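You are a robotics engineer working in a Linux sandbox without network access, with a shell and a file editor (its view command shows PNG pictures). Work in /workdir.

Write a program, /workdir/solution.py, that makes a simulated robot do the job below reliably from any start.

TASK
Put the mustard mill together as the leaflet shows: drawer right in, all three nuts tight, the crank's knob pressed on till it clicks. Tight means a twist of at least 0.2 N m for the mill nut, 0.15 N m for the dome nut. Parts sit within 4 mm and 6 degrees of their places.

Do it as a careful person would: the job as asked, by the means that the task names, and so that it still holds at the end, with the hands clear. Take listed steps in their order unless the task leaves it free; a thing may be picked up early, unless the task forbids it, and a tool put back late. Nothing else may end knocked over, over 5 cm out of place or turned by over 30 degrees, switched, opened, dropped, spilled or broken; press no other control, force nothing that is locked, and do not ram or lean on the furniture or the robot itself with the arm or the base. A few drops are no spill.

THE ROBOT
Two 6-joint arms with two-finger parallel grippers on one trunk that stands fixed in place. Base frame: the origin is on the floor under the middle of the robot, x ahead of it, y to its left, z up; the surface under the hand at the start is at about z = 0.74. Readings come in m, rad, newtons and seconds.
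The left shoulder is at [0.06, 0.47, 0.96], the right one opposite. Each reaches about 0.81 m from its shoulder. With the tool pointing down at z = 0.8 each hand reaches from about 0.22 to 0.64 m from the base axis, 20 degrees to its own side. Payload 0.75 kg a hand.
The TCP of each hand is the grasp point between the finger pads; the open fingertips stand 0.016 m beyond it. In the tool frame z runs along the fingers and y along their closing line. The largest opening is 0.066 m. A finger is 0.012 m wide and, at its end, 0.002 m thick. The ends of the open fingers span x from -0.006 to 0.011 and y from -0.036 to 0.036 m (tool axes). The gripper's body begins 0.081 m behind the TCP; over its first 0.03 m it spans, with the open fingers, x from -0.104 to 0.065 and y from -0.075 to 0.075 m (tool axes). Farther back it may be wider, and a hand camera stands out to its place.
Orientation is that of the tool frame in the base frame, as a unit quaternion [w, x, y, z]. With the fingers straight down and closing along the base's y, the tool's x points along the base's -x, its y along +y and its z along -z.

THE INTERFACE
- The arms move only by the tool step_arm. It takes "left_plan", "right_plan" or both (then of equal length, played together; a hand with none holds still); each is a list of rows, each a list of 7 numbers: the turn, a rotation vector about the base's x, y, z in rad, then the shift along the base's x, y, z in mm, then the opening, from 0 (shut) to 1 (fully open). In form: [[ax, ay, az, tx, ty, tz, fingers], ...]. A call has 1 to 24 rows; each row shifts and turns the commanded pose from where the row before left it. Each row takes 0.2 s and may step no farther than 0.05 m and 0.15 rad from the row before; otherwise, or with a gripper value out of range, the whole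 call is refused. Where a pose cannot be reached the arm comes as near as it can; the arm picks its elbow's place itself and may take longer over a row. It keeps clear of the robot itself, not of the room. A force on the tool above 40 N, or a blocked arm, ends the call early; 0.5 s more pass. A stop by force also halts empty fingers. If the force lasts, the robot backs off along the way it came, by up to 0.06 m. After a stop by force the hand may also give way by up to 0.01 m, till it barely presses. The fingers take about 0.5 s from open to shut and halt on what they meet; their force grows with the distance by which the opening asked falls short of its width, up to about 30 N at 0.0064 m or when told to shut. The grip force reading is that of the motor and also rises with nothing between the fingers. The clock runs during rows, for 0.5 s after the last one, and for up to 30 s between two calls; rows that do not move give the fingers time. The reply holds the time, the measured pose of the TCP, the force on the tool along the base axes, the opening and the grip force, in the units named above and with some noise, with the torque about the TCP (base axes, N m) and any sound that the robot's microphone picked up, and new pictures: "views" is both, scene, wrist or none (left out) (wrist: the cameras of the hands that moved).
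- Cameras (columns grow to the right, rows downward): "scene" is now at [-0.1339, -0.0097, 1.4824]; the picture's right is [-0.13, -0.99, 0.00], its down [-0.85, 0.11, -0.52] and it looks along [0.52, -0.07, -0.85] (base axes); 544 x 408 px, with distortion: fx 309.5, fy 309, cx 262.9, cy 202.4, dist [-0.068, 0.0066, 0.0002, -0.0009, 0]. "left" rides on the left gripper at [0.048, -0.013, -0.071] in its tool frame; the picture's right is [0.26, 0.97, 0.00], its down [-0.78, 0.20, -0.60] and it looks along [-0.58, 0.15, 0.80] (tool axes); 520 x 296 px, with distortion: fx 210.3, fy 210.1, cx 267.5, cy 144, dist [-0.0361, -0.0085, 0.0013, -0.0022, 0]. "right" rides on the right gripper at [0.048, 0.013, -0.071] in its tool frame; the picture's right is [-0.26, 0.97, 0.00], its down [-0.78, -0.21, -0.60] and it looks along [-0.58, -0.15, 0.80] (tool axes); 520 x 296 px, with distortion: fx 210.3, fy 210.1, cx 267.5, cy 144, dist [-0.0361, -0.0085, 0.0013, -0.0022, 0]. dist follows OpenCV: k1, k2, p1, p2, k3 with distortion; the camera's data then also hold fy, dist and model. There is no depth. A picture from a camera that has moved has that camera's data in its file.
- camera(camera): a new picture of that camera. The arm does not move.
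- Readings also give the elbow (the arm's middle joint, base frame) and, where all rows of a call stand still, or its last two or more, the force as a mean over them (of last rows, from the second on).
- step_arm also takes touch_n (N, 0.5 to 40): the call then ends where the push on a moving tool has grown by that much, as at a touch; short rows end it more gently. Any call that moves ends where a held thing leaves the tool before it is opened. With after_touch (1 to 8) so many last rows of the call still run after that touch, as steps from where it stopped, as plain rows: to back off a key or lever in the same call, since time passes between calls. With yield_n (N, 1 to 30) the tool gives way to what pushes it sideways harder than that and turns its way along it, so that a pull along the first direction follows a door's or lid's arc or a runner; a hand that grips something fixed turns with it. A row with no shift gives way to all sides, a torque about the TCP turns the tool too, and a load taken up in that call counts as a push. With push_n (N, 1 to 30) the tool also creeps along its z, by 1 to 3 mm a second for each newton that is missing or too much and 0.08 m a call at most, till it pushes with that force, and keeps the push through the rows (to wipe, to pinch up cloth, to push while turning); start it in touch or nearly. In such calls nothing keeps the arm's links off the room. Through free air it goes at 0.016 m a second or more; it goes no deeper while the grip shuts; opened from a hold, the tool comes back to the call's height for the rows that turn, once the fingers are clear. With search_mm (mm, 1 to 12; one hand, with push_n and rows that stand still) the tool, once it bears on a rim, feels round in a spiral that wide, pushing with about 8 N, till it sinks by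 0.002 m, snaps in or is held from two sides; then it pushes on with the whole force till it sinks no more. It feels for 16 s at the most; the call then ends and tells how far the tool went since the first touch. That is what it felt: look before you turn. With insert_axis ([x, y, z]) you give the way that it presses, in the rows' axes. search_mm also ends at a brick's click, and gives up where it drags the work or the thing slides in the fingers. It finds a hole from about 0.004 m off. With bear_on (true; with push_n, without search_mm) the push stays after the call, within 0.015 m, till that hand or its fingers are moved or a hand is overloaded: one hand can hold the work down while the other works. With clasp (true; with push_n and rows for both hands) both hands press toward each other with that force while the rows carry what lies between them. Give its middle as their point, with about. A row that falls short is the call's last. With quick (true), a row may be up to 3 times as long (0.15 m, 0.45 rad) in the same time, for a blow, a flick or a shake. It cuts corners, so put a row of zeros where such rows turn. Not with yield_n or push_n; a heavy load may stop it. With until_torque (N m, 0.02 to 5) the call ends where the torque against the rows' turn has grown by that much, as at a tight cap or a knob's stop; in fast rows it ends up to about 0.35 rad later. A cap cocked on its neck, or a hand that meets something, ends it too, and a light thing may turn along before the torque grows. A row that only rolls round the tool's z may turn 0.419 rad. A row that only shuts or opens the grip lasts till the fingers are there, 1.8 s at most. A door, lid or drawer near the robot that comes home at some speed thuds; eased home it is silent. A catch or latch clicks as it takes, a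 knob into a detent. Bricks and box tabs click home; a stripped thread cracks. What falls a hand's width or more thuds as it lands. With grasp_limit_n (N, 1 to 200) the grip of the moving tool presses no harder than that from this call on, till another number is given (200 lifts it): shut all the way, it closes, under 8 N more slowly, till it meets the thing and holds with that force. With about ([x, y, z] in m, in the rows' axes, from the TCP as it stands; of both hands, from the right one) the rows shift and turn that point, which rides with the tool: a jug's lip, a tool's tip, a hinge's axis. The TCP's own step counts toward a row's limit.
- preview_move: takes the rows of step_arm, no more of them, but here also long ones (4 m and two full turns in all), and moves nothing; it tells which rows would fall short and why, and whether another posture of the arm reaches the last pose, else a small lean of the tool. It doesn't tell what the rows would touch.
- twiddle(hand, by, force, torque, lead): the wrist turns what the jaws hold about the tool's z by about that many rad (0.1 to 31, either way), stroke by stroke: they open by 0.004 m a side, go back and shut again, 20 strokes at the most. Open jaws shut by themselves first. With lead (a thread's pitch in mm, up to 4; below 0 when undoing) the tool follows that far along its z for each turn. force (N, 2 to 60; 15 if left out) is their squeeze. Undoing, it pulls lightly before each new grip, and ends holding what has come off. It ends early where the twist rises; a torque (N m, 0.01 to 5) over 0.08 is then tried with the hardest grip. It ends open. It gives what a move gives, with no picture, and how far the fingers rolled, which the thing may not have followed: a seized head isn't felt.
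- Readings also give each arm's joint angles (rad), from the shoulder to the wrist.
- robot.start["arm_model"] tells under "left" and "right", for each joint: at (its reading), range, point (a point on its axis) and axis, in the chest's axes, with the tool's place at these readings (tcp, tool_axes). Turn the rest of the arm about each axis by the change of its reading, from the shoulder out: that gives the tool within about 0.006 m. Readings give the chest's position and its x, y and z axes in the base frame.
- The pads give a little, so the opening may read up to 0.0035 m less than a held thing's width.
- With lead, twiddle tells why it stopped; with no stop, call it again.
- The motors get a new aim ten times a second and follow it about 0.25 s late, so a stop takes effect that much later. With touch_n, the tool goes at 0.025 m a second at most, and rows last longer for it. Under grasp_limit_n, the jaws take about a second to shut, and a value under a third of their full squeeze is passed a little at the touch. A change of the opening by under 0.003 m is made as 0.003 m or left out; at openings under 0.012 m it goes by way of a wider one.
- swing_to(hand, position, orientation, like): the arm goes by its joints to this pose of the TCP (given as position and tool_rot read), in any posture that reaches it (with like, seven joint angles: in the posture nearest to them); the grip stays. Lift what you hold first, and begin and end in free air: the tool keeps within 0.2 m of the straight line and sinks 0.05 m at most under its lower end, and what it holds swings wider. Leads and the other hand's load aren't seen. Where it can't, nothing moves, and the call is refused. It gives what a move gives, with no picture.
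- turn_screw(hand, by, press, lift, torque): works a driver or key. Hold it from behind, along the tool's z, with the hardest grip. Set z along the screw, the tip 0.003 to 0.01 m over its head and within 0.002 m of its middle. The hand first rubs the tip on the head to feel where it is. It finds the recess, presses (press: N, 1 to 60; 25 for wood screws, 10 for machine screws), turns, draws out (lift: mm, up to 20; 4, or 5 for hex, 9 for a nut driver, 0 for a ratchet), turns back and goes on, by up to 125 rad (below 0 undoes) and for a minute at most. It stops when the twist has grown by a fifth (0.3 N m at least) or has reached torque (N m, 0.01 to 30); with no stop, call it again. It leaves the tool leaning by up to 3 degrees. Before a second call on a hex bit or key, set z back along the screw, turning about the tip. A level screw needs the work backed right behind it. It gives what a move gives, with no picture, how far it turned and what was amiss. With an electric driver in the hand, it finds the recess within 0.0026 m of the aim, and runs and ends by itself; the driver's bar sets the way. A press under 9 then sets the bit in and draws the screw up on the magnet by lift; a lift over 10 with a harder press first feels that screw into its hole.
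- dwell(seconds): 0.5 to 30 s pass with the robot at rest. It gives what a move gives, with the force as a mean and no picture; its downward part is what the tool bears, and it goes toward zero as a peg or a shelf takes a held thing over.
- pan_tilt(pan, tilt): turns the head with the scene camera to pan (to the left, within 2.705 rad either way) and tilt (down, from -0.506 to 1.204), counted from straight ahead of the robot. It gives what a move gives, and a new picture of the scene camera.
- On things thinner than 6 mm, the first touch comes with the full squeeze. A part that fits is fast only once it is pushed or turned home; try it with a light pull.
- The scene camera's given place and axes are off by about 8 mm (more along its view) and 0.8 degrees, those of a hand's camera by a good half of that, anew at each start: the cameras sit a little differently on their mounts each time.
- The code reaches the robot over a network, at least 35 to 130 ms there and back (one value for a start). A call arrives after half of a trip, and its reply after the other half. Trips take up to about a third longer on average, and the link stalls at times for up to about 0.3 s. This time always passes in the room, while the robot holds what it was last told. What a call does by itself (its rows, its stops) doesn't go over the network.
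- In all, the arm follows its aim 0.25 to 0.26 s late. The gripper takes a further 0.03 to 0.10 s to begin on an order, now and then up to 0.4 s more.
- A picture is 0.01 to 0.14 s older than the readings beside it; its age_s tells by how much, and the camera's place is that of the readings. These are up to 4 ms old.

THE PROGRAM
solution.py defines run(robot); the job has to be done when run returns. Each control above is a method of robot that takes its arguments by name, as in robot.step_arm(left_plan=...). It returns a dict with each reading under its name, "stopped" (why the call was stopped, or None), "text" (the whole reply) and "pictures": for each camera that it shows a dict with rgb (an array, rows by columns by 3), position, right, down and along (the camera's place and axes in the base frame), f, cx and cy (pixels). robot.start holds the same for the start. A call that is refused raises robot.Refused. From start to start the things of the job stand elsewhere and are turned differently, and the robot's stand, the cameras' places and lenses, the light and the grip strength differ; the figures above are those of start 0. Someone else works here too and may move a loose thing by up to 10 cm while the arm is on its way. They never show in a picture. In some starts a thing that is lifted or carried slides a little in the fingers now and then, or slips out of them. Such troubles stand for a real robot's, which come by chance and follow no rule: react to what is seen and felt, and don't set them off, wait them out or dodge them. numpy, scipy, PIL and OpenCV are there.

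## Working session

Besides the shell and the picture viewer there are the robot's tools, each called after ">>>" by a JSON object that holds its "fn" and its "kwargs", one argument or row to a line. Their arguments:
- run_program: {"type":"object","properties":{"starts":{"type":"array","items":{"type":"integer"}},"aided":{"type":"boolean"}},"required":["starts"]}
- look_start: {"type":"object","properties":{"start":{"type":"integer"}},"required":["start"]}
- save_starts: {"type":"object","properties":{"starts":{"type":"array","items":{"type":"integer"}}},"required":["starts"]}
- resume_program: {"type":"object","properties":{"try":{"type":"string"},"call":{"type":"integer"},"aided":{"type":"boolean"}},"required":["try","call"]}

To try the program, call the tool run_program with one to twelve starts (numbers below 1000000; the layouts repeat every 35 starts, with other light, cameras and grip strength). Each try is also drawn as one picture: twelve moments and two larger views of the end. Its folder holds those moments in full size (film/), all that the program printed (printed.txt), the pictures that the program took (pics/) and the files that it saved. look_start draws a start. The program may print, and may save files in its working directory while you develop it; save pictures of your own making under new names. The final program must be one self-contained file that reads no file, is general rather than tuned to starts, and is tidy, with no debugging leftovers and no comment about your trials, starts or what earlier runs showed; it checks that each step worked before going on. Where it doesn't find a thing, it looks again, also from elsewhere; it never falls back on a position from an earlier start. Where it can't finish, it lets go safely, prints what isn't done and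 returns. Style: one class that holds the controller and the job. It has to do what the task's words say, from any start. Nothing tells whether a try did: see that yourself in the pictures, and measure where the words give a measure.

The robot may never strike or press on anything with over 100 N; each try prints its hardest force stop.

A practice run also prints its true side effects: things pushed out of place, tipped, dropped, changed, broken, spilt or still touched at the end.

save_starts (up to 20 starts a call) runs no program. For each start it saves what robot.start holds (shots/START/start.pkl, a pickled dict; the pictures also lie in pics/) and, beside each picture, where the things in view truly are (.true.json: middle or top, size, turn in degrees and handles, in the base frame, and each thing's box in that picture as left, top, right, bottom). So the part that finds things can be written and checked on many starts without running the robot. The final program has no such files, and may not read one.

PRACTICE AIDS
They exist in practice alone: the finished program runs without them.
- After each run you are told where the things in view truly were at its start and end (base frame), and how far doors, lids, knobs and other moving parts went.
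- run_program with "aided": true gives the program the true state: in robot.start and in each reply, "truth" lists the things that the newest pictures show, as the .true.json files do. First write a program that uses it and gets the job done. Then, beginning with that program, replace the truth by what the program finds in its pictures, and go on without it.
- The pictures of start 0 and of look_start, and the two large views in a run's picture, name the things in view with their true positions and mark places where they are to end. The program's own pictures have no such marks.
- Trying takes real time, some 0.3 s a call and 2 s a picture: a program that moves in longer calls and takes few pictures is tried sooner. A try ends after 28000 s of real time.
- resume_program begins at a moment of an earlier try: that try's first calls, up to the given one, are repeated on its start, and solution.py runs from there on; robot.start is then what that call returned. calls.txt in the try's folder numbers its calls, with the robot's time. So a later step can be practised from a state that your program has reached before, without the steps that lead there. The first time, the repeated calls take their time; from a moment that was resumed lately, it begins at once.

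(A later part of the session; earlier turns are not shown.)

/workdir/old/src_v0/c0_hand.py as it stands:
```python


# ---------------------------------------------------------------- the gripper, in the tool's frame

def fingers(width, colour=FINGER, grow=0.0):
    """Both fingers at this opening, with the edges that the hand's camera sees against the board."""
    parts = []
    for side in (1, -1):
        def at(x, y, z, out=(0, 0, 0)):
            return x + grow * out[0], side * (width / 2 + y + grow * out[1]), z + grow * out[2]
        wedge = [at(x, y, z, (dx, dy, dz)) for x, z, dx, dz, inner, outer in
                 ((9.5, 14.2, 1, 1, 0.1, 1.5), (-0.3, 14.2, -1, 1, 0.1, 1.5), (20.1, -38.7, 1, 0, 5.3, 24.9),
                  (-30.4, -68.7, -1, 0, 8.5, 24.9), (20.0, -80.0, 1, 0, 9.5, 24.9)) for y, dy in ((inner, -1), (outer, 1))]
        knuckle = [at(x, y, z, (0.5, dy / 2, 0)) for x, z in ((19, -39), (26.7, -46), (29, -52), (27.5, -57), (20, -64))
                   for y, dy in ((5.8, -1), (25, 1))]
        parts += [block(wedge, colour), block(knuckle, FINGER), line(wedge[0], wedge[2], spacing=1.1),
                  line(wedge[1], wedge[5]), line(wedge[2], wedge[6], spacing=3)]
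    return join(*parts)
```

```bash
cd /workdir && cat src/c0_hand.py src/d_arm.py src/e_belief.py
```

```text
# ---------------------------------------------------------------- the gripper, in the tool's frame

PAD, WIDEST = np.array([4.5, 0.0, 8.0]), 66.0
FINGER_BEND = ((9.5, 14.2, 0.1, 1.5), (-0.3, 14.2, 0.1, 1.5), (20.1, -38.7, 5.3, 24.9), (-30.4, -68.7, 8.5, 24.9),
               (20.0, -80.0, 9.5, 24.9))
KNUCKLE = ((19, -39, 5.3, 25.5), (27.2, -46, 5.3, 25.5), (29.5, -52, 5.3, 25.5), (28, -57, 5.3, 25.5), (20, -64, 5.3, 25.5))


def finger_corners(outline_, width, side, grow=0.0):
    """The outline's points are (x, z, inner y, outer y), with y counted from the pad."""
    return np.array([(x + grow * np.sign(x - PAD[0]), side * (width / 2 + y), z + grow * (z > 0))
                     for x, z, inner, outer in outline_ for y in (inner - grow, outer + grow)])


def fingers(width, colour=FINGER, grow=0.0):
    """Both fingers at this opening, with the edges that the hand's camera sees."""
    parts = []
    for side in (1, -1):
        wedge = finger_corners(FINGER_BEND, width, side, grow)
        parts += [block(wedge, colour), block(finger_corners(KNUCKLE, width, side), FINGER),
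                  line(wedge[0], wedge[2], spacing=1.1), line(wedge[1], wedge[5]), line(wedge[2], wedge[6], spacing=3)]
    return join(*parts)


def solid(corners):
    """A convex obstacle, with its corners as points."""
    corners = np.asarray(corners, float)
    return join(block(corners, FINGER), edges(corners, 0 * corners, 0))


def cuboid(*spans):
    return solid(list(itertools.product(*spans)))


@functools.cache
def gripper(width):
    """All of the hand that could touch something, with a margin round its body."""
    tips = [finger_corners(FINGER_BEND, width, side) for side in (1, -1)]
    return join(*(solid(tip + np.outer(tip[:, 2] > 0, 1.5 * Z)) for tip in tips),
                *(solid(finger_corners(KNUCKLE, width, side)) for side in (1, -1)),
                cuboid((-30, 30), (-80, 80), (-115, -77)), cuboid((25, 68), (-38, 38), (-110, -58)),
                cuboid((-109, -25), (-32, 32), (-125, -77)), cuboid((-42, 42), (-42, 42), (-235, -110)))


# ---------------------------------------------------------------- the arms, each in the frame of its shoulder

HANDS = ('left', 'right')
SHOULDERS = {'left': np.array([60.0, 470.0, 960.0]), 'right': np.array([60.0, -470.0, 960.0])}
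SENSE = {'left': np.array([-1.0, 1, 1, -1, 1, -1]), 'right': np.ones(6)}
UPPER_ARM, FOREARM, HAND = np.array([59.6, 0.0, 300.0]), 300.0, 199.7
LINKS = (np.zeros(3), np.zeros(3), UPPER_ARM, Z * FOREARM, np.zeros(3), np.zeros(3))
JOINT_AXES = np.array([Z, Y, Y, Z, Y, Z])
LIMITS = np.array([(-3.054, 3.054), (-1.815, 1.221), (0.035, 3.106), (-3.054, 3.054), (-1.832, 2.199), (-3.054, 3.054)])
DOWN = np.diag([-1.0, 1.0, -1.0])
PARKED = np.array([0.0, -0.55, 1.95, 0.0, 1.5, 0.0])
FOREARM_SOLID = cuboid((-38, 38), (-38, 38), (-300, 25))
MASSES = ((1, (42, 0, 210), 0.8), (2, (0, 0, 150), 0.8), (4, (0, 0, 100), 0.3), (5, (-15, 0, 100), 0.6))  # joint, place, kg
LEAST_TURN = np.array([0.6, 0.8, 1.2, 2.5, 2.0, 4.0]) / 1000  # rad; a joint is not turned back for less
STIFFNESS = np.array([350.0, 400.0, 300.0, 125.0, 150.0, 11.0])  # N m per rad


def joint_frames(joints):
    """The frames of the six joints and of the tool. Joint angles are in rad, in the right arm's sense."""
    frames = [np.eye(4)]
    for link, axis, angle in zip(LINKS, JOINT_AXES, joints):
        frames.append(frames[-1] @ pose(link, turn_of(axis * angle)))
    return frames[1:] + [frames[-1] @ pose(Z * HAND)]


def tool_at(joints):
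    return joint_frames(joints)[-1]


def joint_motions(frames):
    """The motion that each joint gives per rad, as columns."""
    frames = np.array(frames[:6])
    axes = (frames[:, :3, :3] @ JOINT_AXES[:, :, None])[:, :, 0]
    return np.hstack([axes, np.cross(frames[:, :3, 3], axes)]).T


def joint_torques(frames, point, force):
    """What a force in N at a point asks of each joint, in N m."""
    return np.concatenate([np.cross(point, force), force]) @ joint_motions(frames) / 1000


def joint_play(frames, load_kg):
    """How far each joint sags from its aim under the weights, and how far friction holds it back, in rad."""
    weight = sum(joint_torques(frames, apply(frames[j], place), -9.81 * kg * Z) * (np.arange(6) <= j)
                 for j, place, kg in (*MASSES, (5, HAND * Z, load_kg)))
    sag = np.array([0, 2, -2, 0, -1, 0]) + weight * (0, 2.5, 3.3, 9, 7, 0)
    return sag / 1000, (np.array([5.2, 2.6, 2.6, 1.5, 1.6, 5.0]) + np.abs(weight) * (0, 1.32, 1.6, 2, 2, 0)) / 1000


def joints_for(tool, near=PARKED):
    """Joint angles for a tool pose, or None beyond reach; of the wrist's two ways the nearer one."""
    wrist = tool[:3, 3] - HAND * tool[:3, 2]
    upper, crook = np.linalg.norm(UPPER_ARM), np.arctan2(UPPER_ARM[0], UPPER_ARM[2])
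    cosine = (wrist @ wrist - upper ** 2 - FOREARM ** 2) / (2 * upper * FOREARM)
    if abs(cosine) > 0.9995:
        return None
    bend, waist = np.arccos(cosine), np.arctan2(wrist[1], wrist[0])
    lift = (np.arctan2(np.hypot(wrist[0], wrist[1]), wrist[2]) - crook
            - np.arctan2(FOREARM * np.sin(bend), upper + FOREARM * np.cos(bend)))
    w = (turn_of(Z * waist) @ turn_of(Y * (lift + bend + crook))).T @ tool[:3, :3]
    options = [np.array([waist, lift, bend + crook, np.arctan2(s * w[1, 2], s * w[0, 2]),
                         s * np.arccos(np.clip(w[2, 2], -1, 1)), np.arctan2(s * w[2, 1], -s * w[2, 0])]) for s in (1, -1)]
    return min(options, key=lambda q: np.abs(q - near)[3:5].sum())


def strain(joints):
    """How awkward a posture is: infinite too near a limit, the straight elbow or the straight wrist."""
    if joints is None:
        return np.inf
    room = min((joints - LIMITS[:, 0]).min(), (LIMITS[:, 1] - joints).min())
    margins = np.array([room - 0.1, joints[2] - 0.42, abs(joints[4]) - 0.2, 1.7 - abs(joints[3]), 1.75 - abs(joints[0])])
    if margins.min() < 0:
        return np.inf
    return np.exp(-margins / 0.2).sum() + 0.1 * joints[3] ** 2 + 0.03 * joints[5] ** 2


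def aimed(azimuth, lean, roll=0.0):
    """Tool axes with the fingers leaning from straight down toward the azimuth; unrolled, the camera trails."""
    return turn(Z, azimuth) @ turn(Y, -lean) @ DOWN @ turn(Z, roll)


def joint_path(stops, pace, eased=False):
    """Postures along the straight ways between the stops, so that the tool goes about pace from one to the next."""
    stops = np.array(stops)
    lengths = []
    for a, b in zip(stops, stops[1:]):
        tools = [tool_at(q) for q in np.linspace(a, b, 6)]
        lengths.append(1e-6 + 5 * max(max(np.multiply(apart(s, t), (1, 5))) for s, t in zip(tools, tools[1:])))
    marks = np.concatenate([[0], np.cumsum(lengths)])
    steps = np.ones(int(marks[-1] / pace) + 1 + 3 * eased)
    if eased:
        steps[[0, -2, -1]] = 0.5, 0.5, 0.15
    along = np.concatenate([[0], np.cumsum(steps)]) * marks[-1] / steps.sum()
    return np.array([np.interp(along, marks, column) for column in stops.T]).T


# ---------------------------------------------------------------- the controller and the job

SLACK = doubt_of(np.eye(4), 0.25, 0.7)
GRIPPED, SLIPPED = doubt_of(pose(PAD), (0.6, 0.8, 0.8), (0.7, 0.25, 0.7)), doubt_of(pose(PAD), (1.5, 7, 2), (4, 0.5, 4))
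MILL_ON_BOARD = join(MILL, outline(rectangle(*BOARD), 0, spacing=8))
STANDOFF, HOVER, OPEN_TO_TAKE, OPEN_TO_LEAVE = 50, 16, 18, 8
# taken is the hold as it lies on the part at the pick, hold the same on the twin that goes to the seat
Carry = namedtuple('Carry', 'cost name hand taken hold seat step')


def sort_of(name):
    return name.rstrip(' 12')


def kind_of(name):
    return KINDS[sort_of(name)]


def raised(m, by):
    return pose(by * Z) @ m


def backed(tool, by):
    return tool @ pose(-by * Z)


class MillAssembler:
    """Keeps one belief about arms, cameras and parts in the mill's frame, and does the job by it."""

    def __init__(self, robot):
        self.robot, self.readings = robot, dict(robot.start)
        self.parents, self.poses, self.slots, self.doubt = {}, {}, {}, np.zeros((0, 0))
        self.parts, self.fitted, self.arms, self.leaflet = set(), [], {}, NOTHING
        self.believe('mill', None, np.eye(4), 0)
        self.believe('base', None, np.eye(4), 0)
        for hand in HANDS:
            joints = self.read_joints(hand)
            self.arms[hand] = SimpleNamespace(joints=joints, offsets=np.zeros(6), aim=tool_at(joints), opening=WIDEST, load=None,
                                              sides=np.zeros(6), trim=np.zeros(6))
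            mount = inverse(pose(SHOULDERS[hand]) @ tool_at(joints)) @ picture_of(robot.start['pictures'][hand]).given
            self.believe(hand + ' shoulder', 'base', pose(SHOULDERS[hand]), doubt_of(np.eye(4), 0.3, 3))
            self.believe(hand + ' joints', hand + ' shoulder', tool_at(joints), np.diag(np.radians([1, 0.7, 0.9, 2.5, 1.5, 2.5]) ** 2))
            self.believe(hand, hand + ' joints', np.eye(4), SLACK)
            self.believe(hand + ' camera', hand, mount, doubt_of(np.eye(4), (0.3, 0.5, 0.5), (3, 3, 7)))

    # ------------------------------------------------------------ the belief: a tree of poses with one covariance

    def believe(self, name, parent, m, doubt):
        """Sets a pose in its parent's frame anew, with a doubt that is unrelated to the others."""
        if name not in self.slots:
            self.slots[name] = slice(len(self.doubt), len(self.doubt) + 6)
            self.doubt = np.pad(self.doubt, (0, 6))
        slot = self.slots[name]
        self.doubt[slot] = self.doubt[:, slot] = 0
        self.doubt[slot, slot] = doubt
        self.parents[name], self.poses[name] = parent, m

    def loosen(self, name, doubt):
        self.doubt[self.slots[name], self.slots[name]] += doubt

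    def where(self, name):
        return np.eye(4) if name is None else self.where(self.parents[name]) @ self.poses[name]

    def slopes(self, name):
        """How a pose in the mill's frame moves with each entry of the belief."""
        if name is None:
            return np.zeros((6, len(self.doubt)))
        slopes = self.slopes(self.parents[name])
        if name.endswith(' joints'):
            arm = self.arms[name.split()[0]]
            own = adjoint(self.where(self.parents[name])) @ joint_motions(joint_frames(arm.joints + arm.offsets))
        else:
            own = adjoint(self.where(name))
        slopes[:, self.slots[name]] += own
        return slopes

    def correct(self, change):
        for name, slot in self.slots.items():
            if name.endswith(' joints'):
                arm = self.arms[name.split()[0]]
                arm.offsets += change[slot]
                self.poses[name] = tool_at(arm.joints + arm.offsets)
            else:
                self.poses[name] = self.poses[name] @ pose_of(change[slot])

    def read_joints(self, hand):
        w, x, y, z = self.readings[hand + '_tool_rot']
        tool = pose(np.array(self.readings[hand + '_position']) * 1000 - SHOULDERS[hand], Rotation.from_quat([x, y, z, w]).as_matrix())
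        angles = np.delete(self.readings[hand + '_joint angles'], 2) * SENSE[hand]
        joints = joints_for(tool, angles)
        return angles if joints is None else joints

    def width(self, hand):
        return self.readings[hand + '_gripper_width'] * 1000

    def call(self, control, **arguments):
        """Calls a control and takes in its readings. What no calibration explains fades as a hand moves on."""
        reply = getattr(self.robot, control)(**arguments)
        self.readings.update(reply)
        for hand, arm in self.arms.items():
            arm.joints = self.read_joints(hand)
            tool, slot = tool_at(arm.joints + arm.offsets), self.slots[hand]
            kept = np.exp(-np.dot(apart(tool, self.poses[hand + ' joints']), (1, 3)) / 200)
            self.poses[hand + ' joints'], self.poses[hand] = tool, pose_of(kept * motion_of(self.poses[hand]))
            self.doubt[slot] *= kept
            self.doubt[:, slot] *= kept
            self.loosen(hand, (1 - kept ** 2) * SLACK)
        return reply

    # ------------------------------------------------------------ looking

    def snap(self, camera):
        return picture_of(self.call('camera', camera=camera)['pictures'][camera])

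    def scenery(self, camera, but):
        """The solids that may hide or back a thing, in the camera's frame."""
        shapes = [moved(bare(kind_of(name).shape), self.where(name)) for name in sorted(self.parts - {but})]
        shapes += [moved(GROUND, pose(-3 * Z)), bare(FIXTURES), bare(self.leaflet)] + [bare(MILL)] * (but != 'mill')
        if camera in HANDS and camera != but:
            shapes.append(moved(bare(fingers(self.width(camera), grow=0.7)), self.where(camera)))
        return [moved(join(*shapes), inverse(self.where(camera + ' camera')))]

    def measure(self, camera, picture, name):
        """Fits the mill, a part or a hand's fingers to the picture; gives the fit and the change that it asks of the belief."""
        shape = MILL_ON_BOARD if name == 'mill' else fingers(self.width(name), BLACK) if name in HANDS else kind_of(name).shape
        to_camera = inverse(self.where(camera + ' camera'))
        expected = to_camera @ self.where(name)
        slopes = adjoint(to_camera) @ (self.slopes(name) - self.slopes(camera + ' camera'))
        middle = kind_of(name).middle if name in self.parts else TOP * Z * (name == 'mill')
        doubt = slopes @ self.doubt @ slopes.T + doubt_of(expected @ pose(middle), 0.12, 0.2)
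        found = fit(picture, shape, expected, doubt, self.scenery(camera, name))
        gain = np.linalg.solve(doubt, slopes @ self.doubt).T
        return found, gain @ motion_of(found.view @ inverse(expected)), gain @ (doubt - found.doubt) @ gain.T

    def observe(self, camera, picture, name):
        """Corrects the belief by where the picture shows the thing; tells whether it does show it."""
        found, change, learned = self.measure(camera, picture, name)
        if found.match < 0.45 or found.count < 12:
            return False
        self.correct(change)
        self.doubt -= (learned + learned.T) / 2
        return True

    def look(self, hand, *names):
        """Takes a picture and measures what the hand holds, the mill and the things named; gives those that were seen."""
        picture, load = self.snap(hand), self.arms[hand].load
        if load:
            carry = adjoint(inverse(self.poses[load]))
            self.loosen(load, 0.1 * carry @ GRIPPED @ carry.T)
            steady, kept = self.measure(hand, picture, load)[0].match, self.doubt.copy()
            self.believe(load, hand, self.poses[load], carry @ SLIPPED @ carry.T)
            if self.measure(hand, picture, load)[0].match < steady + 0.1:
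                self.doubt = kept
        return {name for name in (load or hand, 'mill', *names) if self.observe(hand, picture, name)}
```

```bash
cd /workdir && cat src/f_motion.py src/g_handle.py
```

```text
    # ------------------------------------------------------------ moving

    def joints_to(self, hand, tool, near=PARKED):
        """The joint readings at which the tool truly has this pose."""
        joints = joints_for(inverse(self.where(hand + ' shoulder')) @ tool @ inverse(self.poses[hand]), near)
        return None if joints is None else joints - self.arms[hand].offsets

    def take_command(self, hand):
        """Makes the arm's aim known, by sending it to where it is."""
        self.arms[hand].aim = tool_at(self.arms[hand].joints)
        self.call('swing_to', hand=hand, position=self.readings[hand + '_position'],
                  orientation=self.readings[hand + '_tool_rot'], like=self.readings[hand + '_joint angles'])

    def send(self, hand, aims, **options):
        arm, rows = self.arms[hand], []
        for aim in aims:
            rows.append([*vector_of(aim[:3, :3] @ arm.aim[:3, :3].T), *(aim[:3, 3] - arm.aim[:3, 3]), arm.opening / WIDEST])
            arm.aim = aim
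        for part in np.array_split(np.array(rows), -(-len(rows) // 24)):
            reply = self.call('step_arm', **{hand + '_plan': part.tolist()}, **options)
            if reply['stopped'] or 'out of reach' in reply['text']:
                arm.aim = tool_at(arm.joints)
                raise RuntimeError(f"the {hand} arm {reply['stopped'] or 'fell short'}")

    def drive(self, hand, path, free=True, force=(0, 0, 0)):
        """Leads the joints along a path, aiming each beyond it by what it sags and sticks, and by what the force takes.

        Slight turns of the aim are left out, as the wrist follows them roughly. A move in free air teaches the rest of the lag.
        """
        arm, aims = self.arms[hand], [self.arms[hand].aim]
        last, load_kg = arm.joints.copy(), kind_of(arm.load).kg if arm.load else 0
        for joints in path:
            frames = joint_frames(joints)
            wanted = joints + joint_torques(frames, frames[-1][:3, 3], force) / STIFFNESS
            moving = np.abs(wanted - last) > LEAST_TURN
            arm.sides[moving], last[moving] = np.sign(wanted - last)[moving], wanted[moving]
            sag, band = joint_play(frames, load_kg)
            aims.append(tool_at(wanted - sag + arm.sides * band + arm.trim))
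            if apart(*aims[-2:])[1] < 0.4:
                aims[-1][:3, :3] = aims[-2][:3, :3]
        self.send(hand, aims[1:])
        if free:
            trim = joints_for(arm.aim, arm.joints) - arm.joints + sag - arm.sides * band
            arm.trim = np.clip(trim, -0.025, 0.025)

    def follow(self, hand, tools, **options):
        path = [self.arms[hand].joints]
        for tool in tools:
            path.append(self.joints_to(hand, tool, path[-1]))
            if path[-1] is None:
                raise RuntimeError(f'the {hand} arm is out of reach')
        self.drive(hand, path[1:], **options)

    def tip(self, hand):
        """The point of the tool's frame that has to be exact: the foot of what it holds, or else the pads' middle."""
        load = self.arms[hand].load
        return self.poses[load][:3, 3] if load else PAD

    def slide(self, hand, tool, pace=8.0, leeway=0.7, **options):
        """Moves the tip straight to where this tool pose has it, by about pace a row; turns within the leeway are left out."""
        start = self.where(hand)
        if apart(start, tool)[1] < leeway:
            tool = pose(apply(tool, self.tip(hand)) - apply(start, self.tip(hand))) @ start
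        count = int(1.3 * max(apart(start, tool)) / pace) + 1
        self.follow(hand, [between(start, tool, np.sin(np.pi / 2 * (i + 1) / count)) for i in range(count)], **options)

    def steer(self, hand, tool, within=0.5, pace=8.0):
        """Slides to a pose in free air till the tip is there."""
        for _ in range(4):
            self.slide(hand, tool, pace)
            if np.linalg.norm(apply(tool, self.tip(hand)) - apply(self.where(hand), self.tip(hand))) < within:
                return

    def set_opening(self, hand, opening, **options):
        self.arms[hand].opening = float(np.clip(opening, 0, WIDEST))
        self.send(hand, [self.arms[hand].aim], **options)

    def obstacles(self, but=()):
        """The solids and the surface points of all that stands about."""
        names = [name for name in sorted(self.parts) if name not in but and self.parents[name] is None]
        solids = join(bare(MILL), bare(FIXTURES), bare(self.leaflet), moved(DECK, self.poses['base']),
                      *(moved(bare(kind_of(name).shape), self.poses[name]) for name in names))
        points = [MILL_SKIN, self.leaflet.points] + [apply(self.poses[n], kind_of(n).skin) for n in names]
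        return solids, np.concatenate(points)

    def clearance(self, hand, joints, body, obstacles):
        """How far the hand's body and its forearm stay from the ground, and from all else."""
        frames = self.where(hand + ' shoulder') @ np.array(joint_frames(joints + self.arms[hand].offsets))
        tool, (solids, points) = frames[-1] @ self.poses[hand], obstacles
        corners, near = apply(tool, body.points), apply(inverse(tool), points)
        near = near[(np.abs(near - (-20, 0, -55)) < (130, 100, 200)).all(1)]
        return gap(GROUND, corners), min(gap(body, near), gap(solids, corners), gap(FOREARM_SOLID, apply(inverse(frames[3]), points[::3])))

    def route(self, hand, goal):
        """Postures to pass on a clear way to the goal's joints: straight if it can be, else arched, else roundabout."""
        arm, obstacles = self.arms[hand], self.obstacles()
        body = gripper(round(max(arm.opening, self.width(hand))))
        if arm.load:
            points = apply(self.poses[arm.load], kind_of(arm.load).skin)
            spread = unit(np.array(list(itertools.product((-1, 0, 1), repeat=3))))
            body = join(body, solid(points[np.unique((points @ spread.T).argmax(0))]))
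        ends = [min(self.clearance(hand, q, body, obstacles)) for q in (arm.joints, goal)]
        chance, arch = np.random.default_rng(0), np.array([0, -1, 0, 0, 0.5, 0])
        for attempt in range(150):
            height = 0.06 * min(attempt // 2, 8)
            shares = (0.3, 0.7) if attempt % 2 else (0, 1)
            stops = [arm.joints + s * (goal - arm.joints) + height * arch for s in shares]
            if attempt > 17:
                stops = [q + chance.normal(0, (0.2, 0.15, 0.3, 0.2, 0.2, 0.3)) for q in stops]
            path = joint_path([arm.joints, *stops, goal], 12.0)
            wanted = np.minimum(np.minimum(ends[0] - 1.5 + 2 * np.arange(len(path)), ends[1] - 1.5 + 2 * np.arange(len(path))[::-1]), 20)
            if all((LIMITS[:, 0] < q).all() and (q < LIMITS[:, 1]).all() and q[2] > 0.33 for q in stops) and all(
                    min(self.clearance(hand, path[i], body, obstacles)) > wanted[i] for i in chance.permutation(len(path))):
                return [arm.joints, *stops, goal]
        raise RuntimeError(f'the {hand} arm has no clear way')

    def travel(self, hand, tool=None):
        """Takes the hand on a clear way to a tool pose, or to its parking place."""
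        goal = PARKED if tool is None else self.joints_to(hand, tool)
        if goal is None:
            raise RuntimeError(f'the {hand} arm is out of reach')
        self.arms[hand].trim *= 0.5
        self.drive(hand, joint_path(self.route(hand, goal), 28.0, eased=True)[1:])

    # ------------------------------------------------------------ choosing holds

    def burden(self, hand, stations, obstacles, bound=np.inf):
        """How hard it is for the hand to take up these (tool pose, opening); infinite if it can't, or if over the bound."""
        postures = [self.joints_to(hand, tool) for tool, _ in stations]
        cost, rooms = max(map(strain, postures)), np.full(2, np.inf)
        for joints, (_, opening) in zip(postures, stations):
            if cost >= bound or rooms.min() < 1.5:
                return np.inf
            rooms = np.minimum(rooms, self.clearance(hand, joints, gripper(round(opening)), obstacles))
        return cost + 4 * np.exp((1.5 - rooms) / 3).sum() if rooms.min() >= 1.5 else np.inf

    def easiest(self, hand, options, stations_of, obstacles):
        """Of several tool poses the index of the one whose stations are easiest, and its burden."""
        strains = [strain(self.joints_to(hand, tool)) for tool in options]
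        best, least = None, np.inf
        for i in np.argsort(strains):
            if strains[i] < least:
                cost = self.burden(hand, stations_of(options[i]), obstacles, least)
                best, least = (i, cost) if cost < least else (best, least)
        return best, least

    def takings(self, name, lying_at, obstacles, among=None):
        """For each (hand, number of the hold) that can pick the part up: the burden, and the hold as it lies on the part."""
        kind_, found = kind_of(name), {}
        for hand, number in itertools.product(HANDS, range(len(kind_.holds))) if among is None else among:
            hold = kind_.holds[number]
            twins, opening = [twin @ hold.tool for twin in kind_.twins], min(hold.width + OPEN_TO_TAKE, WIDEST)
            best, cost = self.easiest(hand, [lying_at @ tool for tool in twins], lambda tool: [
                (backed(tool, back), opening) for back in (0, 15, STANDOFF)] + [(raised(tool, 25), opening)], obstacles)
            if best is not None:
                found[hand, number] = cost + hold.cost, hold._replace(tool=twins[best])
        return found

    def placings(self, name, step, obstacles, among=None):
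        """For each (hand, number of the hold) that can bring the part to one of the step's seats: the burden, and the seat."""
        kind_, found, far = kind_of(name), {}, step.gates[0] + HOVER
        seats = [seat @ twin for seat in step.seats for twin in kind_.twins[:len(SPINS)]]
        lane = [pose(out * step.way) for out in np.linspace(far, 0, int(far / 25) + 1, endpoint=False)]
        for hand, number in itertools.product(HANDS, range(len(kind_.holds))) if among is None else among:
            hold = kind_.holds[number]
            opening = min(hold.width + OPEN_TO_LEAVE, WIDEST)
            best, cost = self.easiest(hand, [seat @ hold.tool for seat in seats], lambda tool: [
                (backed(tool, back), opening) for back in (0, 15, 30, STANDOFF)] + [(out @ tool, hold.width) for out in lane], obstacles)
            if best is not None:
                found[hand, number] = cost, seats[best]
        return found

    def best_carry(self, name, takings, placings, step):
        carries = [Carry(takings[key][0] + cost, name, key[0], takings[key][1], kind_of(name).holds[key[1]], seat, step)
                   for key, (cost, seat) in placings.items() if key in takings]
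        return min(carries, key=lambda carry: carry.cost, default=None)

    def free_places(self, name, obstacles):
        """Steps that set a part down on the board where it is in nothing's way; those in reach of both hands first."""
        kind_, (solids, points) = kind_of(name), obstacles
        spots = np.array(list(itertools.product(range(BOARD[0] + 30, BOARD[1] - 30, 30), range(-300, 301, 30), [0])))
        room = cKDTree(points * (1, 1, 0)).query(spots)[0]
        if 'drawer' not in [name, *self.fitted]:
            room[np.abs(spots[:, 1]) < 120] = 0
        sideways = np.abs(spots[:, 1] - self.where('base')[1, 3])
        steps = [CONE_STAND] * (name == 'cone')
        for i in np.argsort(sideways / 4 + spots[:, 0] / 8 - np.minimum(room, 70)):
            for yaw in range(0, 360 // len(kind_.twins), 30):
                seat = pose(spots[i], turn(Z, yaw)) @ kind_.rests[0]
                part = apply(seat, kind_.skin)
                if room[i] > 25 and gap(solids, part) > 8 and (part[:, 0] > BOARD[0]).all() and (
                        cKDTree(part[::5]).query(points[::3], distance_upper_bound=15)[0] > 15).all():
                    yield from steps + [Step([seat], Z, (0,))]
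                    steps = []

    def plan_aside(self, name, takings, onward, obstacles):
        """The best carry to a free place from which one of the onward holds can take the part, or None."""
        options = []
        for step in itertools.islice(self.free_places(name, obstacles), 150):
            further = self.takings(name, step.seats[0], obstacles, onward)
            carry = further and self.best_carry(name, takings, self.placings(name, step, obstacles, takings), step)
            if carry:
                options.append((carry.cost + min(cost + onward[key][0] for key, (cost, _) in further.items()), carry))
            if len(options) == 6 or options and step is CONE_STAND:
                break
        return min(options, key=lambda option: option[0], default=(0, None))[1]

    def step_for(self, name):
        """The part's step, less the seat that its like has taken."""
        step = STEPS[sort_of(name)]
        taken = [self.where(other)[:3, 3] for other in self.fitted if other != name and sort_of(other) == sort_of(name)]
        return step._replace(seats=[seat for seat in step.seats if all(np.linalg.norm(seat[:3, 3] - at) > 40 for at in taken)])

    def plan(self, name):
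        """The next carry: of the part to its seat, or else to where it can be held better, or else of what is in its way."""
        step, place = self.step_for(name), self.where(name)
        loose = sorted(self.parts - {name, *self.fitted}, key=lambda other: min(
            np.linalg.norm(self.offset(other, m)) for m in (place, pose(step.gates[0] * step.way) @ step.seats[0])))
        for without in [[]] + [[other] for other in loose[:4]] + [loose[:2], loose[:4]]:
            obstacles = self.obstacles(but=[name, *without])
            takings, placings = self.takings(name, place, obstacles), self.placings(name, step, obstacles)
            carry = takings and placings and (self.best_carry(name, takings, placings, step)
                                              or self.plan_aside(name, takings, placings, obstacles))
            if carry and not without:
                return carry
            for other in without if carry else []:
                obstacles = self.obstacles(but=[other])
                onward = self.placings(other, self.step_for(other), obstacles)
                carry = self.plan_aside(other, self.takings(other, self.where(other), obstacles), onward, obstacles)
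                if carry:
                    return carry
        raise RuntimeError(f'no hand can bring the {name} to its place')

    # ------------------------------------------------------------ picking and placing

    def pick(self, carry):
        """Closes in on the part by sight, grips it and lifts it."""
        name, hand, arm, hold = carry.name, carry.hand, self.arms[carry.hand], carry.taken
        arm.opening = min(hold.width + OPEN_TO_TAKE, WIDEST)
        self.travel(hand, backed(self.where(name) @ hold.tool, STANDOFF))
        for back in (22, 0):
            if name not in self.look(hand, name):
                raise RuntimeError(f'the {name} is not where it was')
            if not back:
                self.slide(hand, backed(self.where(name) @ hold.tool, 5))
            self.steer(hand, backed(self.where(name) @ hold.tool, back), 1.5 if back else 0.7)
        self.set_opening(hand, 0)
        if not -4.5 < self.width(hand) - hold.width < 2.5:
            raise RuntimeError(f'the grip missed the {name}')
        slip = inverse(self.where(hand)) @ self.where(name) @ hold.tool
        slip[1, 3] = 0
        self.believe(name, hand, slip @ inverse(carry.hold.tool), adjoint(carry.hold.tool) @ GRIPPED @ adjoint(carry.hold.tool).T)
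        arm.load = name
        self.slide(hand, raised(self.where(hand), 30), free=False)
        if name not in self.look(hand):
            raise RuntimeError(f'the {name} is not in the hand')

    def tool_for(self, hand, part):
        """The tool's pose that gives the held part this pose."""
        return part @ inverse(self.poses[self.arms[hand].load])

    def offset(self, name, seat):
        return self.where(name)[:3, 3] - seat[:3, 3]

    def pass_gate(self, name, seat, way, gate, before):
        """Brings the held part past a gate; where it catches, it backs off and tries the likeliest place beside."""
        hand = self.parents[name]
        spots = np.array([a * Y + b * np.cross(Y, way) for a, b in itertools.product(np.arange(-4, 4.1, 0.5), repeat=2)])
        odds = np.exp(-(spots ** 2).sum(1) / 4.5)
        takes = np.linalg.norm(spots[:, None] - spots, axis=2) < 1.3
        depth = max(gate - 6, 0)
        for _ in range(12):
            aside = spots[np.argmax(takes @ odds)]
            for out in (8, 5, 2.5):
                if out > 3:
                    self.look(hand)
                self.slide(hand, self.tool_for(hand, pose(min(gate + out, before) * way + aside) @ seat), 5, free=before > gate + 20)
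            self.slide(hand, self.tool_for(hand, pose(depth * way + aside) @ seat), 3, free=False)
            offset = self.offset(name, seat)
            if offset @ way < (gate + depth) / 2:
                return
            odds *= 1 - 0.85 * (np.linalg.norm(np.cross(spots - offset, way), axis=1) < 1.3)
            self.slide(hand, self.tool_for(hand, pose(min(gate + 13, before) * way + aside) @ seat), 5, free=False)
        raise RuntimeError(f'the {name} does not go in')

    def let_go(self, hand):
        """Opens the fingers a little and draws them back; the part stays where it is."""
        arm, name = self.arms[hand], self.arms[hand].load
        self.believe(name, None, self.where(name), doubt_of(pose(kind_of(name).middle), 1.5, 1.2))
        arm.load = None
        self.set_opening(hand, self.width(hand) + OPEN_TO_LEAVE + 1.5)
        self.slide(hand, backed(self.where(hand), STANDOFF), free=False)
```

```bash
cd /workdir && cat x_dev.py e5.py mk.sh lg.sh; echo ----; cat e6.py e7.py | head -80; cat fits.py
```

```text
import pickle, time, os, traceback
np.set_printoptions(precision=1, suppress=True, linewidth=200)
TRUTH_NAMES = {'mill drawer': 'drawer', 'grinding ring': 'ring', 'grinding cone': 'cone', 'brass hopper': 'hopper', 'black pillar': 'pillar',
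               'mill bridge': 'bridge', 'mill nut': 'mill nut', 'red crank': 'crank', 'dome nut': 'dome nut', 'crank knob': 'knob'}
LOG = open('log.txt', 'w')
class Dev(MillAssembler):
    calls = 0; shots = 0; loud = True
    def say(s, *a):
        print(f'[{s.calls} {s.readings["clock"]:.0f}s]', *a, file=LOG, flush=True)
    def call(s, control, **k):
        s.calls += 1
        r = super().call(control, **k)
        extra = {key: v for key, v in r.items() if not key.startswith(('left_', 'right_', 'chest', 'head', 'left joints', 'right joints')) and key not in ('clock', 'text', 'pictures', 'truth', 'taken') and v}
        if extra: s.say('REPLY', extra)
        return r
    def snap(s, camera):
        s.shots += 1
        return super().snap(camera)
    def measure(s, camera, picture, name):
        out = super().measure(camera, picture, name); s._found = out[0]
        return out
    def observe(s, camera, picture, name):
        before = inverse(s.where(camera + ' camera')) @ s.where(name)
        around = s.scenery(camera, name)
        shape = MILL_ON_BOARD if name == 'mill' else fingers(s.width(name), BLACK) if name in HANDS else kind_of(name).shape
        ok = super().observe(camera, picture, name); f = s._found
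        mid = pose(kind_of(name).middle if name in s.parts else TOP * Z * (name == 'mill'))
        d = apart(before @ mid, f.view @ mid)
        if f.count: s._line.append(f'{name}{"" if ok else "!"} {f.match:.2f}/{f.count:.0f} {d[0]:.1f}mm {d[1]:.1f}d')
        sm = visible_edges(picture, moved(shape, f.view), around)
        if len(sm.points):
            pl, w = edge_candidates(picture, sm, 2)
            s._dots.append((sm.pixels, (np.minimum(2 * w, 1) * np.exp(-.5 * (pl / .8) ** 2)).max(1)))
        s._pic = picture
        return ok
    _line = []; _dots = []
    def flush(s, camera):
        if s.loud: s.say('look', camera[0], '; '.join(s._line))
        if s._dots:
            pickle.dump((s._pic.rgb.astype(np.uint8), s._dots, '; '.join(s._line)), open(f'fit_{s.calls:04d}.pkl', 'wb'))
            pickle.dump(dict(lens=s._pic.lens, cam=s.where(camera + ' camera'), tool=s.where(camera) if camera in HANDS else None, width=s.width(camera) if camera in HANDS else 0, hand=camera,
                             parts={n: s.where(n) for n in s.parts}, held=[n for n in s.parts if s.parents[n]], fitted=list(s.fitted), truth=s.readings.get('truth'), axis=getattr(s, 'axis', None)), open(f'bel_{s.calls:04d}.pkl', 'wb'))
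        s._line = []; s._dots = []
    def look(s, hand, *names, **k):
        s._line = []; s._dots = []
        seen = super().look(hand, *names, **k); s.flush(hand)
        return seen
    def drive(s, hand, path, **k):
        super().drive(hand, path, **k)
        if s.loud > 1:
            a = s.arms[hand]; e = s.where(hand + ' shoulder')[:3, :3] @ (tool_at(a.joints)[:3, 3] - tool_at(path[-1])[:3, 3])
            s.say('  drive', hand[0], len(path), 'miss', e, 'q', (a.joints - path[-1]) * 1000, 'side', a.sides.astype(int), 'F', np.array(s.readings[hand + '_force']))
    def checkpoint(s, tag):
        d = {k: v for k, v in s.__dict__.items() if k not in ('robot', '_pic', '_found', '_dots', '_line')}
        d['leaflet'] = tuple(s.leaflet); d['readings'] = {k: v for k, v in s.readings.items() if k != 'pictures'}
        pickle.dump(d, open(f'ck_{tag}.pkl', 'wb')); print(tag, s.calls, end='; '); s.say('CHECKPOINT', tag, 'call', s.calls, 'shots', s.shots, 'cpu', round(time.process_time()))
    @classmethod
    def restore(cls, robot, path):
        s = cls.__new__(cls); s.__dict__.update(pickle.load(open(path, 'rb'))); s.leaflet = Shape(*s.leaflet); s.robot = robot
        s.readings.update(robot.start); s.calls = 0
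        return s
    def true(s, name):
        want = [k for k, v in TRUTH_NAMES.items() if v == name.rstrip(' 12')][0]
        c = apply(s.where(name), kind_of(name).middle)
        os_ = [(np.array(o['centre']) * 1000 - s.axis, o) for o in s.readings.get('truth', []) if o['name'] == want]
        if not os_: return None
        p, o = min(os_, key=lambda a: np.linalg.norm(a[0] - c))
        return f'{name}: true {p} yaw {o["yaw"]} tilt {o["tilt"]} | believed {c} tilt {angle_between(s.where(name)[:3, 2], Z):.1f} yaw {heading(s.where(name)[:3, 0]):.0f}'
    def take_truth(s, name, o):
        c = np.array(o['centre']) * 1000 - s.axis
        R = turn(Z, o['yaw'] + (90 if name in ('drawer', 'bridge') else 0)); opts = [R]
        if o['tilt'] > 70: opts = [R @ turn(X, o['tilt']), R @ turn(X, -o['tilt'])]
        elif o['tilt']: opts = [R @ turn(a, g * o['tilt']) for a in (Y, X) for g in (-1, 1)]
        mid = kind_of(name).middle
        s.guesses[name] = [pose(c, r) @ pose(-mid) for r in opts]
        s.parts.add(name); s.believe(name, None, s.guesses[name][0], doubt_of(pose(mid), 1.5, 1.5))
    def from_truth(s, things):
        body = [o for o in things if o['name'] == 'mill body'][0]
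        s.axis = np.array([body['centre'][0] * 1000 + 28, body['centre'][1] * 1000, 748])
        s.believe('base', None, pose(-s.axis), doubt_of(np.eye(4), 0.2, 2))
        s.guesses = {}
        for o in things:
            c = np.array(o['centre']) * 1000 - s.axis
            if 'leaflet' in o['name']:
                s.leaflet = moved(prism(rectangle(-210, 210, -97, 97), -8, 257, STEEL, spacing=10), pose(c * (1, 1, 0), turn(Z, o['yaw'])))
            if o['name'] not in TRUTH_NAMES: continue
            name = TRUTH_NAMES[o['name']]
            if name in ('pillar', 'mill nut'): name += ' 2' if name + ' 1' in s.parts else ' 1'
            s.take_truth(name, o)
    def refind(s, name):
        for h in HANDS:
            if not s.arms[h].load: s.travel(h)
        s.call('camera', camera='scene')
        things = [(np.array(o['centre']) * 1000 - s.axis, o) for o in s.readings['truth'] if o['name'] in TRUTH_NAMES]
        for n in sorted(s.parts - set(s.fitted)):
            if s.parents[n] is not None: continue
            c = apply(s.where(n), kind_of(n).middle)
            cand = [(np.linalg.norm(p - c), o) for p, o in things if TRUTH_NAMES[o['name']] == n.rstrip(' 12')]
            if cand:
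                d, o = min(cand, key=lambda a: a[0])
                if d > 4 or n == name: s.say('refind', n, f'moved {d:.0f}', o['yaw'], o['tilt']); s.take_truth(n, o)
    def sort_out(s, name):
        if len(s.guesses[name]) < 2: return
        mid = kind_of(name).middle; c = apply(s.where(name), mid); hand = 'left' if c[1] > 0 else 'right'
        opts = [backed(pose(c, aimed(az, lean)), 70) for az in range(0, 360, 15) for lean in (15, 30)]
        i, cost = s.easiest(hand, opts, lambda t: [(t, 66)], s.obstacles())
        s.arms[hand].opening = WIDEST; s.travel(hand, opts[i]); s.look(hand); p = s._pic; sc = []
        for g in s.guesses[name]:
            s.believe(name, None, g, doubt_of(pose(mid), 1.5, 1.5)); sc.append(s.measure(hand, p, name)[0].match)
        s.say('sort out', name, np.array(sc) * 100)
        s.guesses[name] = [s.guesses[name][int(np.argmax(sc))]]
        s.believe(name, None, s.guesses[name][0], doubt_of(pose(mid), 1.5, 1.5)); s.look(hand, name)
    def begin(s):
        s.from_truth(s.robot.start['truth'])
        for h in HANDS: s.take_command(h)
        for h in HANDS: s.travel(h)
        for h in HANDS:
            sg = 1 if h == 'left' else -1
            for at, az, lean in (((-120, sg * 120, 190), -sg * 45, 15), ((-130, sg * 40, 130), -sg * 20, 30)):
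                if strain(s.joints_to(h, pose(at, aimed(az, lean)))) < 99:
                    s.travel(h, pose(at, aimed(az, lean))); s.look(h)
            s.travel(h)
    def fetch(s, name):
        for attempt in range(6):
            s.sort_out(name)
            t = time.process_time(); c = s.plan(name); step = c.step
            T = c.seat @ c.hold.tool; P = s.where(c.name) @ c.taken.tool
            s.say('PLAN', c.name, c.hand, c.seat[:3, 3], f'cost {c.cost:.1f} pick az {heading(P[:3, 2]):.0f} lean {angle_between(P[:3, 2], -Z):.0f} place az {heading(T[:3, 2]):.0f} lean {angle_between(T[:3, 2], -Z):.0f}', f'{time.process_time() - t:.1f}s')
            for h in HANDS:
                if h != c.hand and np.abs(s.arms[h].joints - PARKED).max() > .2: s.travel(h)
            try:
                s.pick(c)
                s.say('width', s.width(c.hand), 'in hand', s.in_hand(c.name, c))
                s.travel(c.hand, s.tool_for(c.hand, pose((step.gates[0] + HOVER) * step.way) @ c.seat))
                s.look(c.hand); s.say('in hand', s.in_hand(c.name, c))
                if c.name == name and step.gates == STEPS[sort_of(name)].gates: return c
                s.down(c); s.let_go(c.hand); s.look(c.hand, c.name); s.say('ASIDE', s.true(c.name))
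            except RuntimeError as e:
                s.say('TROUBLE', e); a = s.arms[c.hand]
                if a.load: s.believe(c.name, None, s.where(c.name), np.eye(6)); a.load = None
                s.set_opening(c.hand, min(66, c.hold.width + 18)); s.slide(c.hand, backed(s.where(c.hand), 30), free=False); s.refind(c.name)
        raise RuntimeError('no luck')
    def in_hand(s, name, c):
        return motion_of(pose(-PAD) @ s.poses[name] @ c.hold.tool @ pose(PAD)) * (57, 57, 57, 1, 1, 1)
    def slide(s, hand, tool, *a, **k):
        super().slide(hand, tool, *a, **k)
        n = s.arms[hand].load
        if n and s.loud: s.say('   at', s.where(n)[:3, 3], 'miss', s.where(n)[:3, 3] - (tool @ s.poses[n])[:3, 3], f'tilt {angle_between(s.where(n)[:3, 2], Z):.1f} yaw {heading(s.where(n)[:3, 0]):.1f}', 'F', np.array(s.readings[hand + '_force']))
    def down(s, c):
        before = 999
        for gate in c.step.gates:
            if gate: s.pass_gate(c.name, c.seat, c.step.way, gate, before); before = gate - 1; s.say('PASSED', gate)
        for out in (3, -2): s.slide(c.hand, s.tool_for(c.hand, pose(out * c.step.way) @ c.seat), free=False)
    def put(s, name):
        c = s.fetch(name); s.down(c); s.leave(c, name)
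    def leave(s, c, name):
        s.let_go(c.hand); s.look(c.hand, name); s.fitted.append(name); s.say(s.true(name)); s.checkpoint(name.replace(' ', ''))
def run(robot):
    s = Dev(robot); s.loud = 1
    try:
        s.begin(); s.checkpoint('begin')
        for name in ('drawer', 'ring', 'cone', 'hopper', 'pillar 1', 'pillar 2', 'bridge'):
            s.put(name)
    except Exception: traceback.print_exc(file=__import__('sys').stdout, limit=-2)
cat src/[a-k]*_*.py x_dev.py $1 > solution.py
# usage: lg.sh run from-pattern to-pattern [grep -v pattern]
sed -n "/$2/,/$3/p" runs/$1/log.txt | grep -v "${4:-zzzz}" | sed 's/  */ /g; s/\[ /[/g' | cut -c1-170
----
def run(robot):
    s = Dev.restore(robot, '/workdir/runs/019_start32/ck_cone.pkl'); s.loud = 2
    call = s.call
    def logged(control, **k):
        r = call(control, **k)
        if control == 'step_arm' and s.calls > 33: s.say(r['text'][:120], s.arms['left'].joints * 57.3, 'aimq', joints_for(s.arms['left'].aim, s.arms['left'].joints) * 57.3, 'trim', s.arms['left'].trim * 1000, s.arms['left'].drag)
        return r
    s.call = logged
    try:
        c = s.fetch('hopper')
        s.slide('left', s.tool_for('left', raised(c.seat, 115)))
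    except Exception: traceback.print_exc(file=__import__('sys').stdout, limit=-2)
def run(robot):
    s = Dev(robot); s.loud = 0; rng = np.random.default_rng(1); rec = []
    s.from_truth(robot.start['truth'])
    for h in HANDS: s.take_command(h); s.travel(h)
    def note(h, q0):
        a = s.arms[h]; rec.append((h, q0, a.joints.copy(), a.aim.copy(), np.array(s.readings[h + '_force']), np.array(s.readings[h + '_ft_torque'])))
    for h in HANDS:
        sg = 1 if h == 'left' else -1
        for i in range(12):
            T = pose((rng.uniform(-200, 0), sg * rng.uniform(-20, 250), rng.uniform(200, 230)), aimed(-sg * rng.uniform(-20, 90), rng.uniform(15, 50)))
            if strain(s.joints_to(h, raised(T, 20))) > 5: continue
            q0 = s.arms[h].joints; s.travel(h, T); note(h, q0)
            for k in range(8):
                q0 = s.arms[h].joints; d = unit(rng.normal(0, 1, 3)) * rng.uniform(4, 16)
                s.send(h, [pose(d * f) @ s.arms[h].aim for f in (0.6, 1)]); note(h, q0)
        s.travel(h)
    pickle.dump(rec, open('rec.pkl', 'wb'))
    h = 'left'; out = []
    for y in (0, 150, 300):
      for az, lean in ((0, 0), (0, 20), (0, 45), (180, 0), (-90, 0), (-90, 40)):
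        for z in (770, 850):
            T = pose((400, y, z), aimed(az, lean)); a = pose(SHOULDERS[h]) @ s.arms[h].aim
            rows = [[*vector_of(T[:3, :3] @ a[:3, :3].T), *(T[:3, 3] - a[:3, 3]), 1]] + [[0, 0, 0, -10, 0, 0, 1]] * 23
            try: r = robot.preview_move(left_plan=rows)['text']
            except Exception as e: r = str(e)
            s.say(y, az, lean, z, r[:260].replace('\n', ' '))
# usage: fits.py run n1 n2 ... [-s scale] [-c cols] [-z x0,y0,x1,y1]
exec(open('/workdir/dev.py').read())
a=sys.argv[1:]; opt={'-s':'1.3','-c':'2','-z':None}
for k in opt:
    if k in a: i=a.index(k); opt[k]=a[i+1]; del a[i:i+2]
raw='-r' in a
if raw: a.remove('-r')
d=sorted(glob.glob(f'/workdir/runs/{a[0]}*'))[0]; ims=[]
for n in a[1:]:
    if ':' in n: r,n=n.split(':'); d=sorted(glob.glob(f'/workdir/runs/{r}*'))[0]
    rgb,dots,label=pickle.load(open(f'{d}/fit_{int(n):04d}.pkl','rb'))
    px=np.concatenate([p for p,f in dots]); f=np.concatenate([f for p,f in dots])
    if raw: px=px[:0]
    crop=None if opt['-z'] is None else tuple(map(int,opt['-z'].split(',')))
    ims.append(draw(Picture(rgb.astype(np.float32),None,None,None),px,s=float(opt['-s']),cols=[(0,255*min(1,2*x),255*min(1,2-2*x)) for x in f],crop=crop,flip=rgb.shape[0]<300,label=n+' '+label))
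sheet(ims,int(opt['-c']))
```

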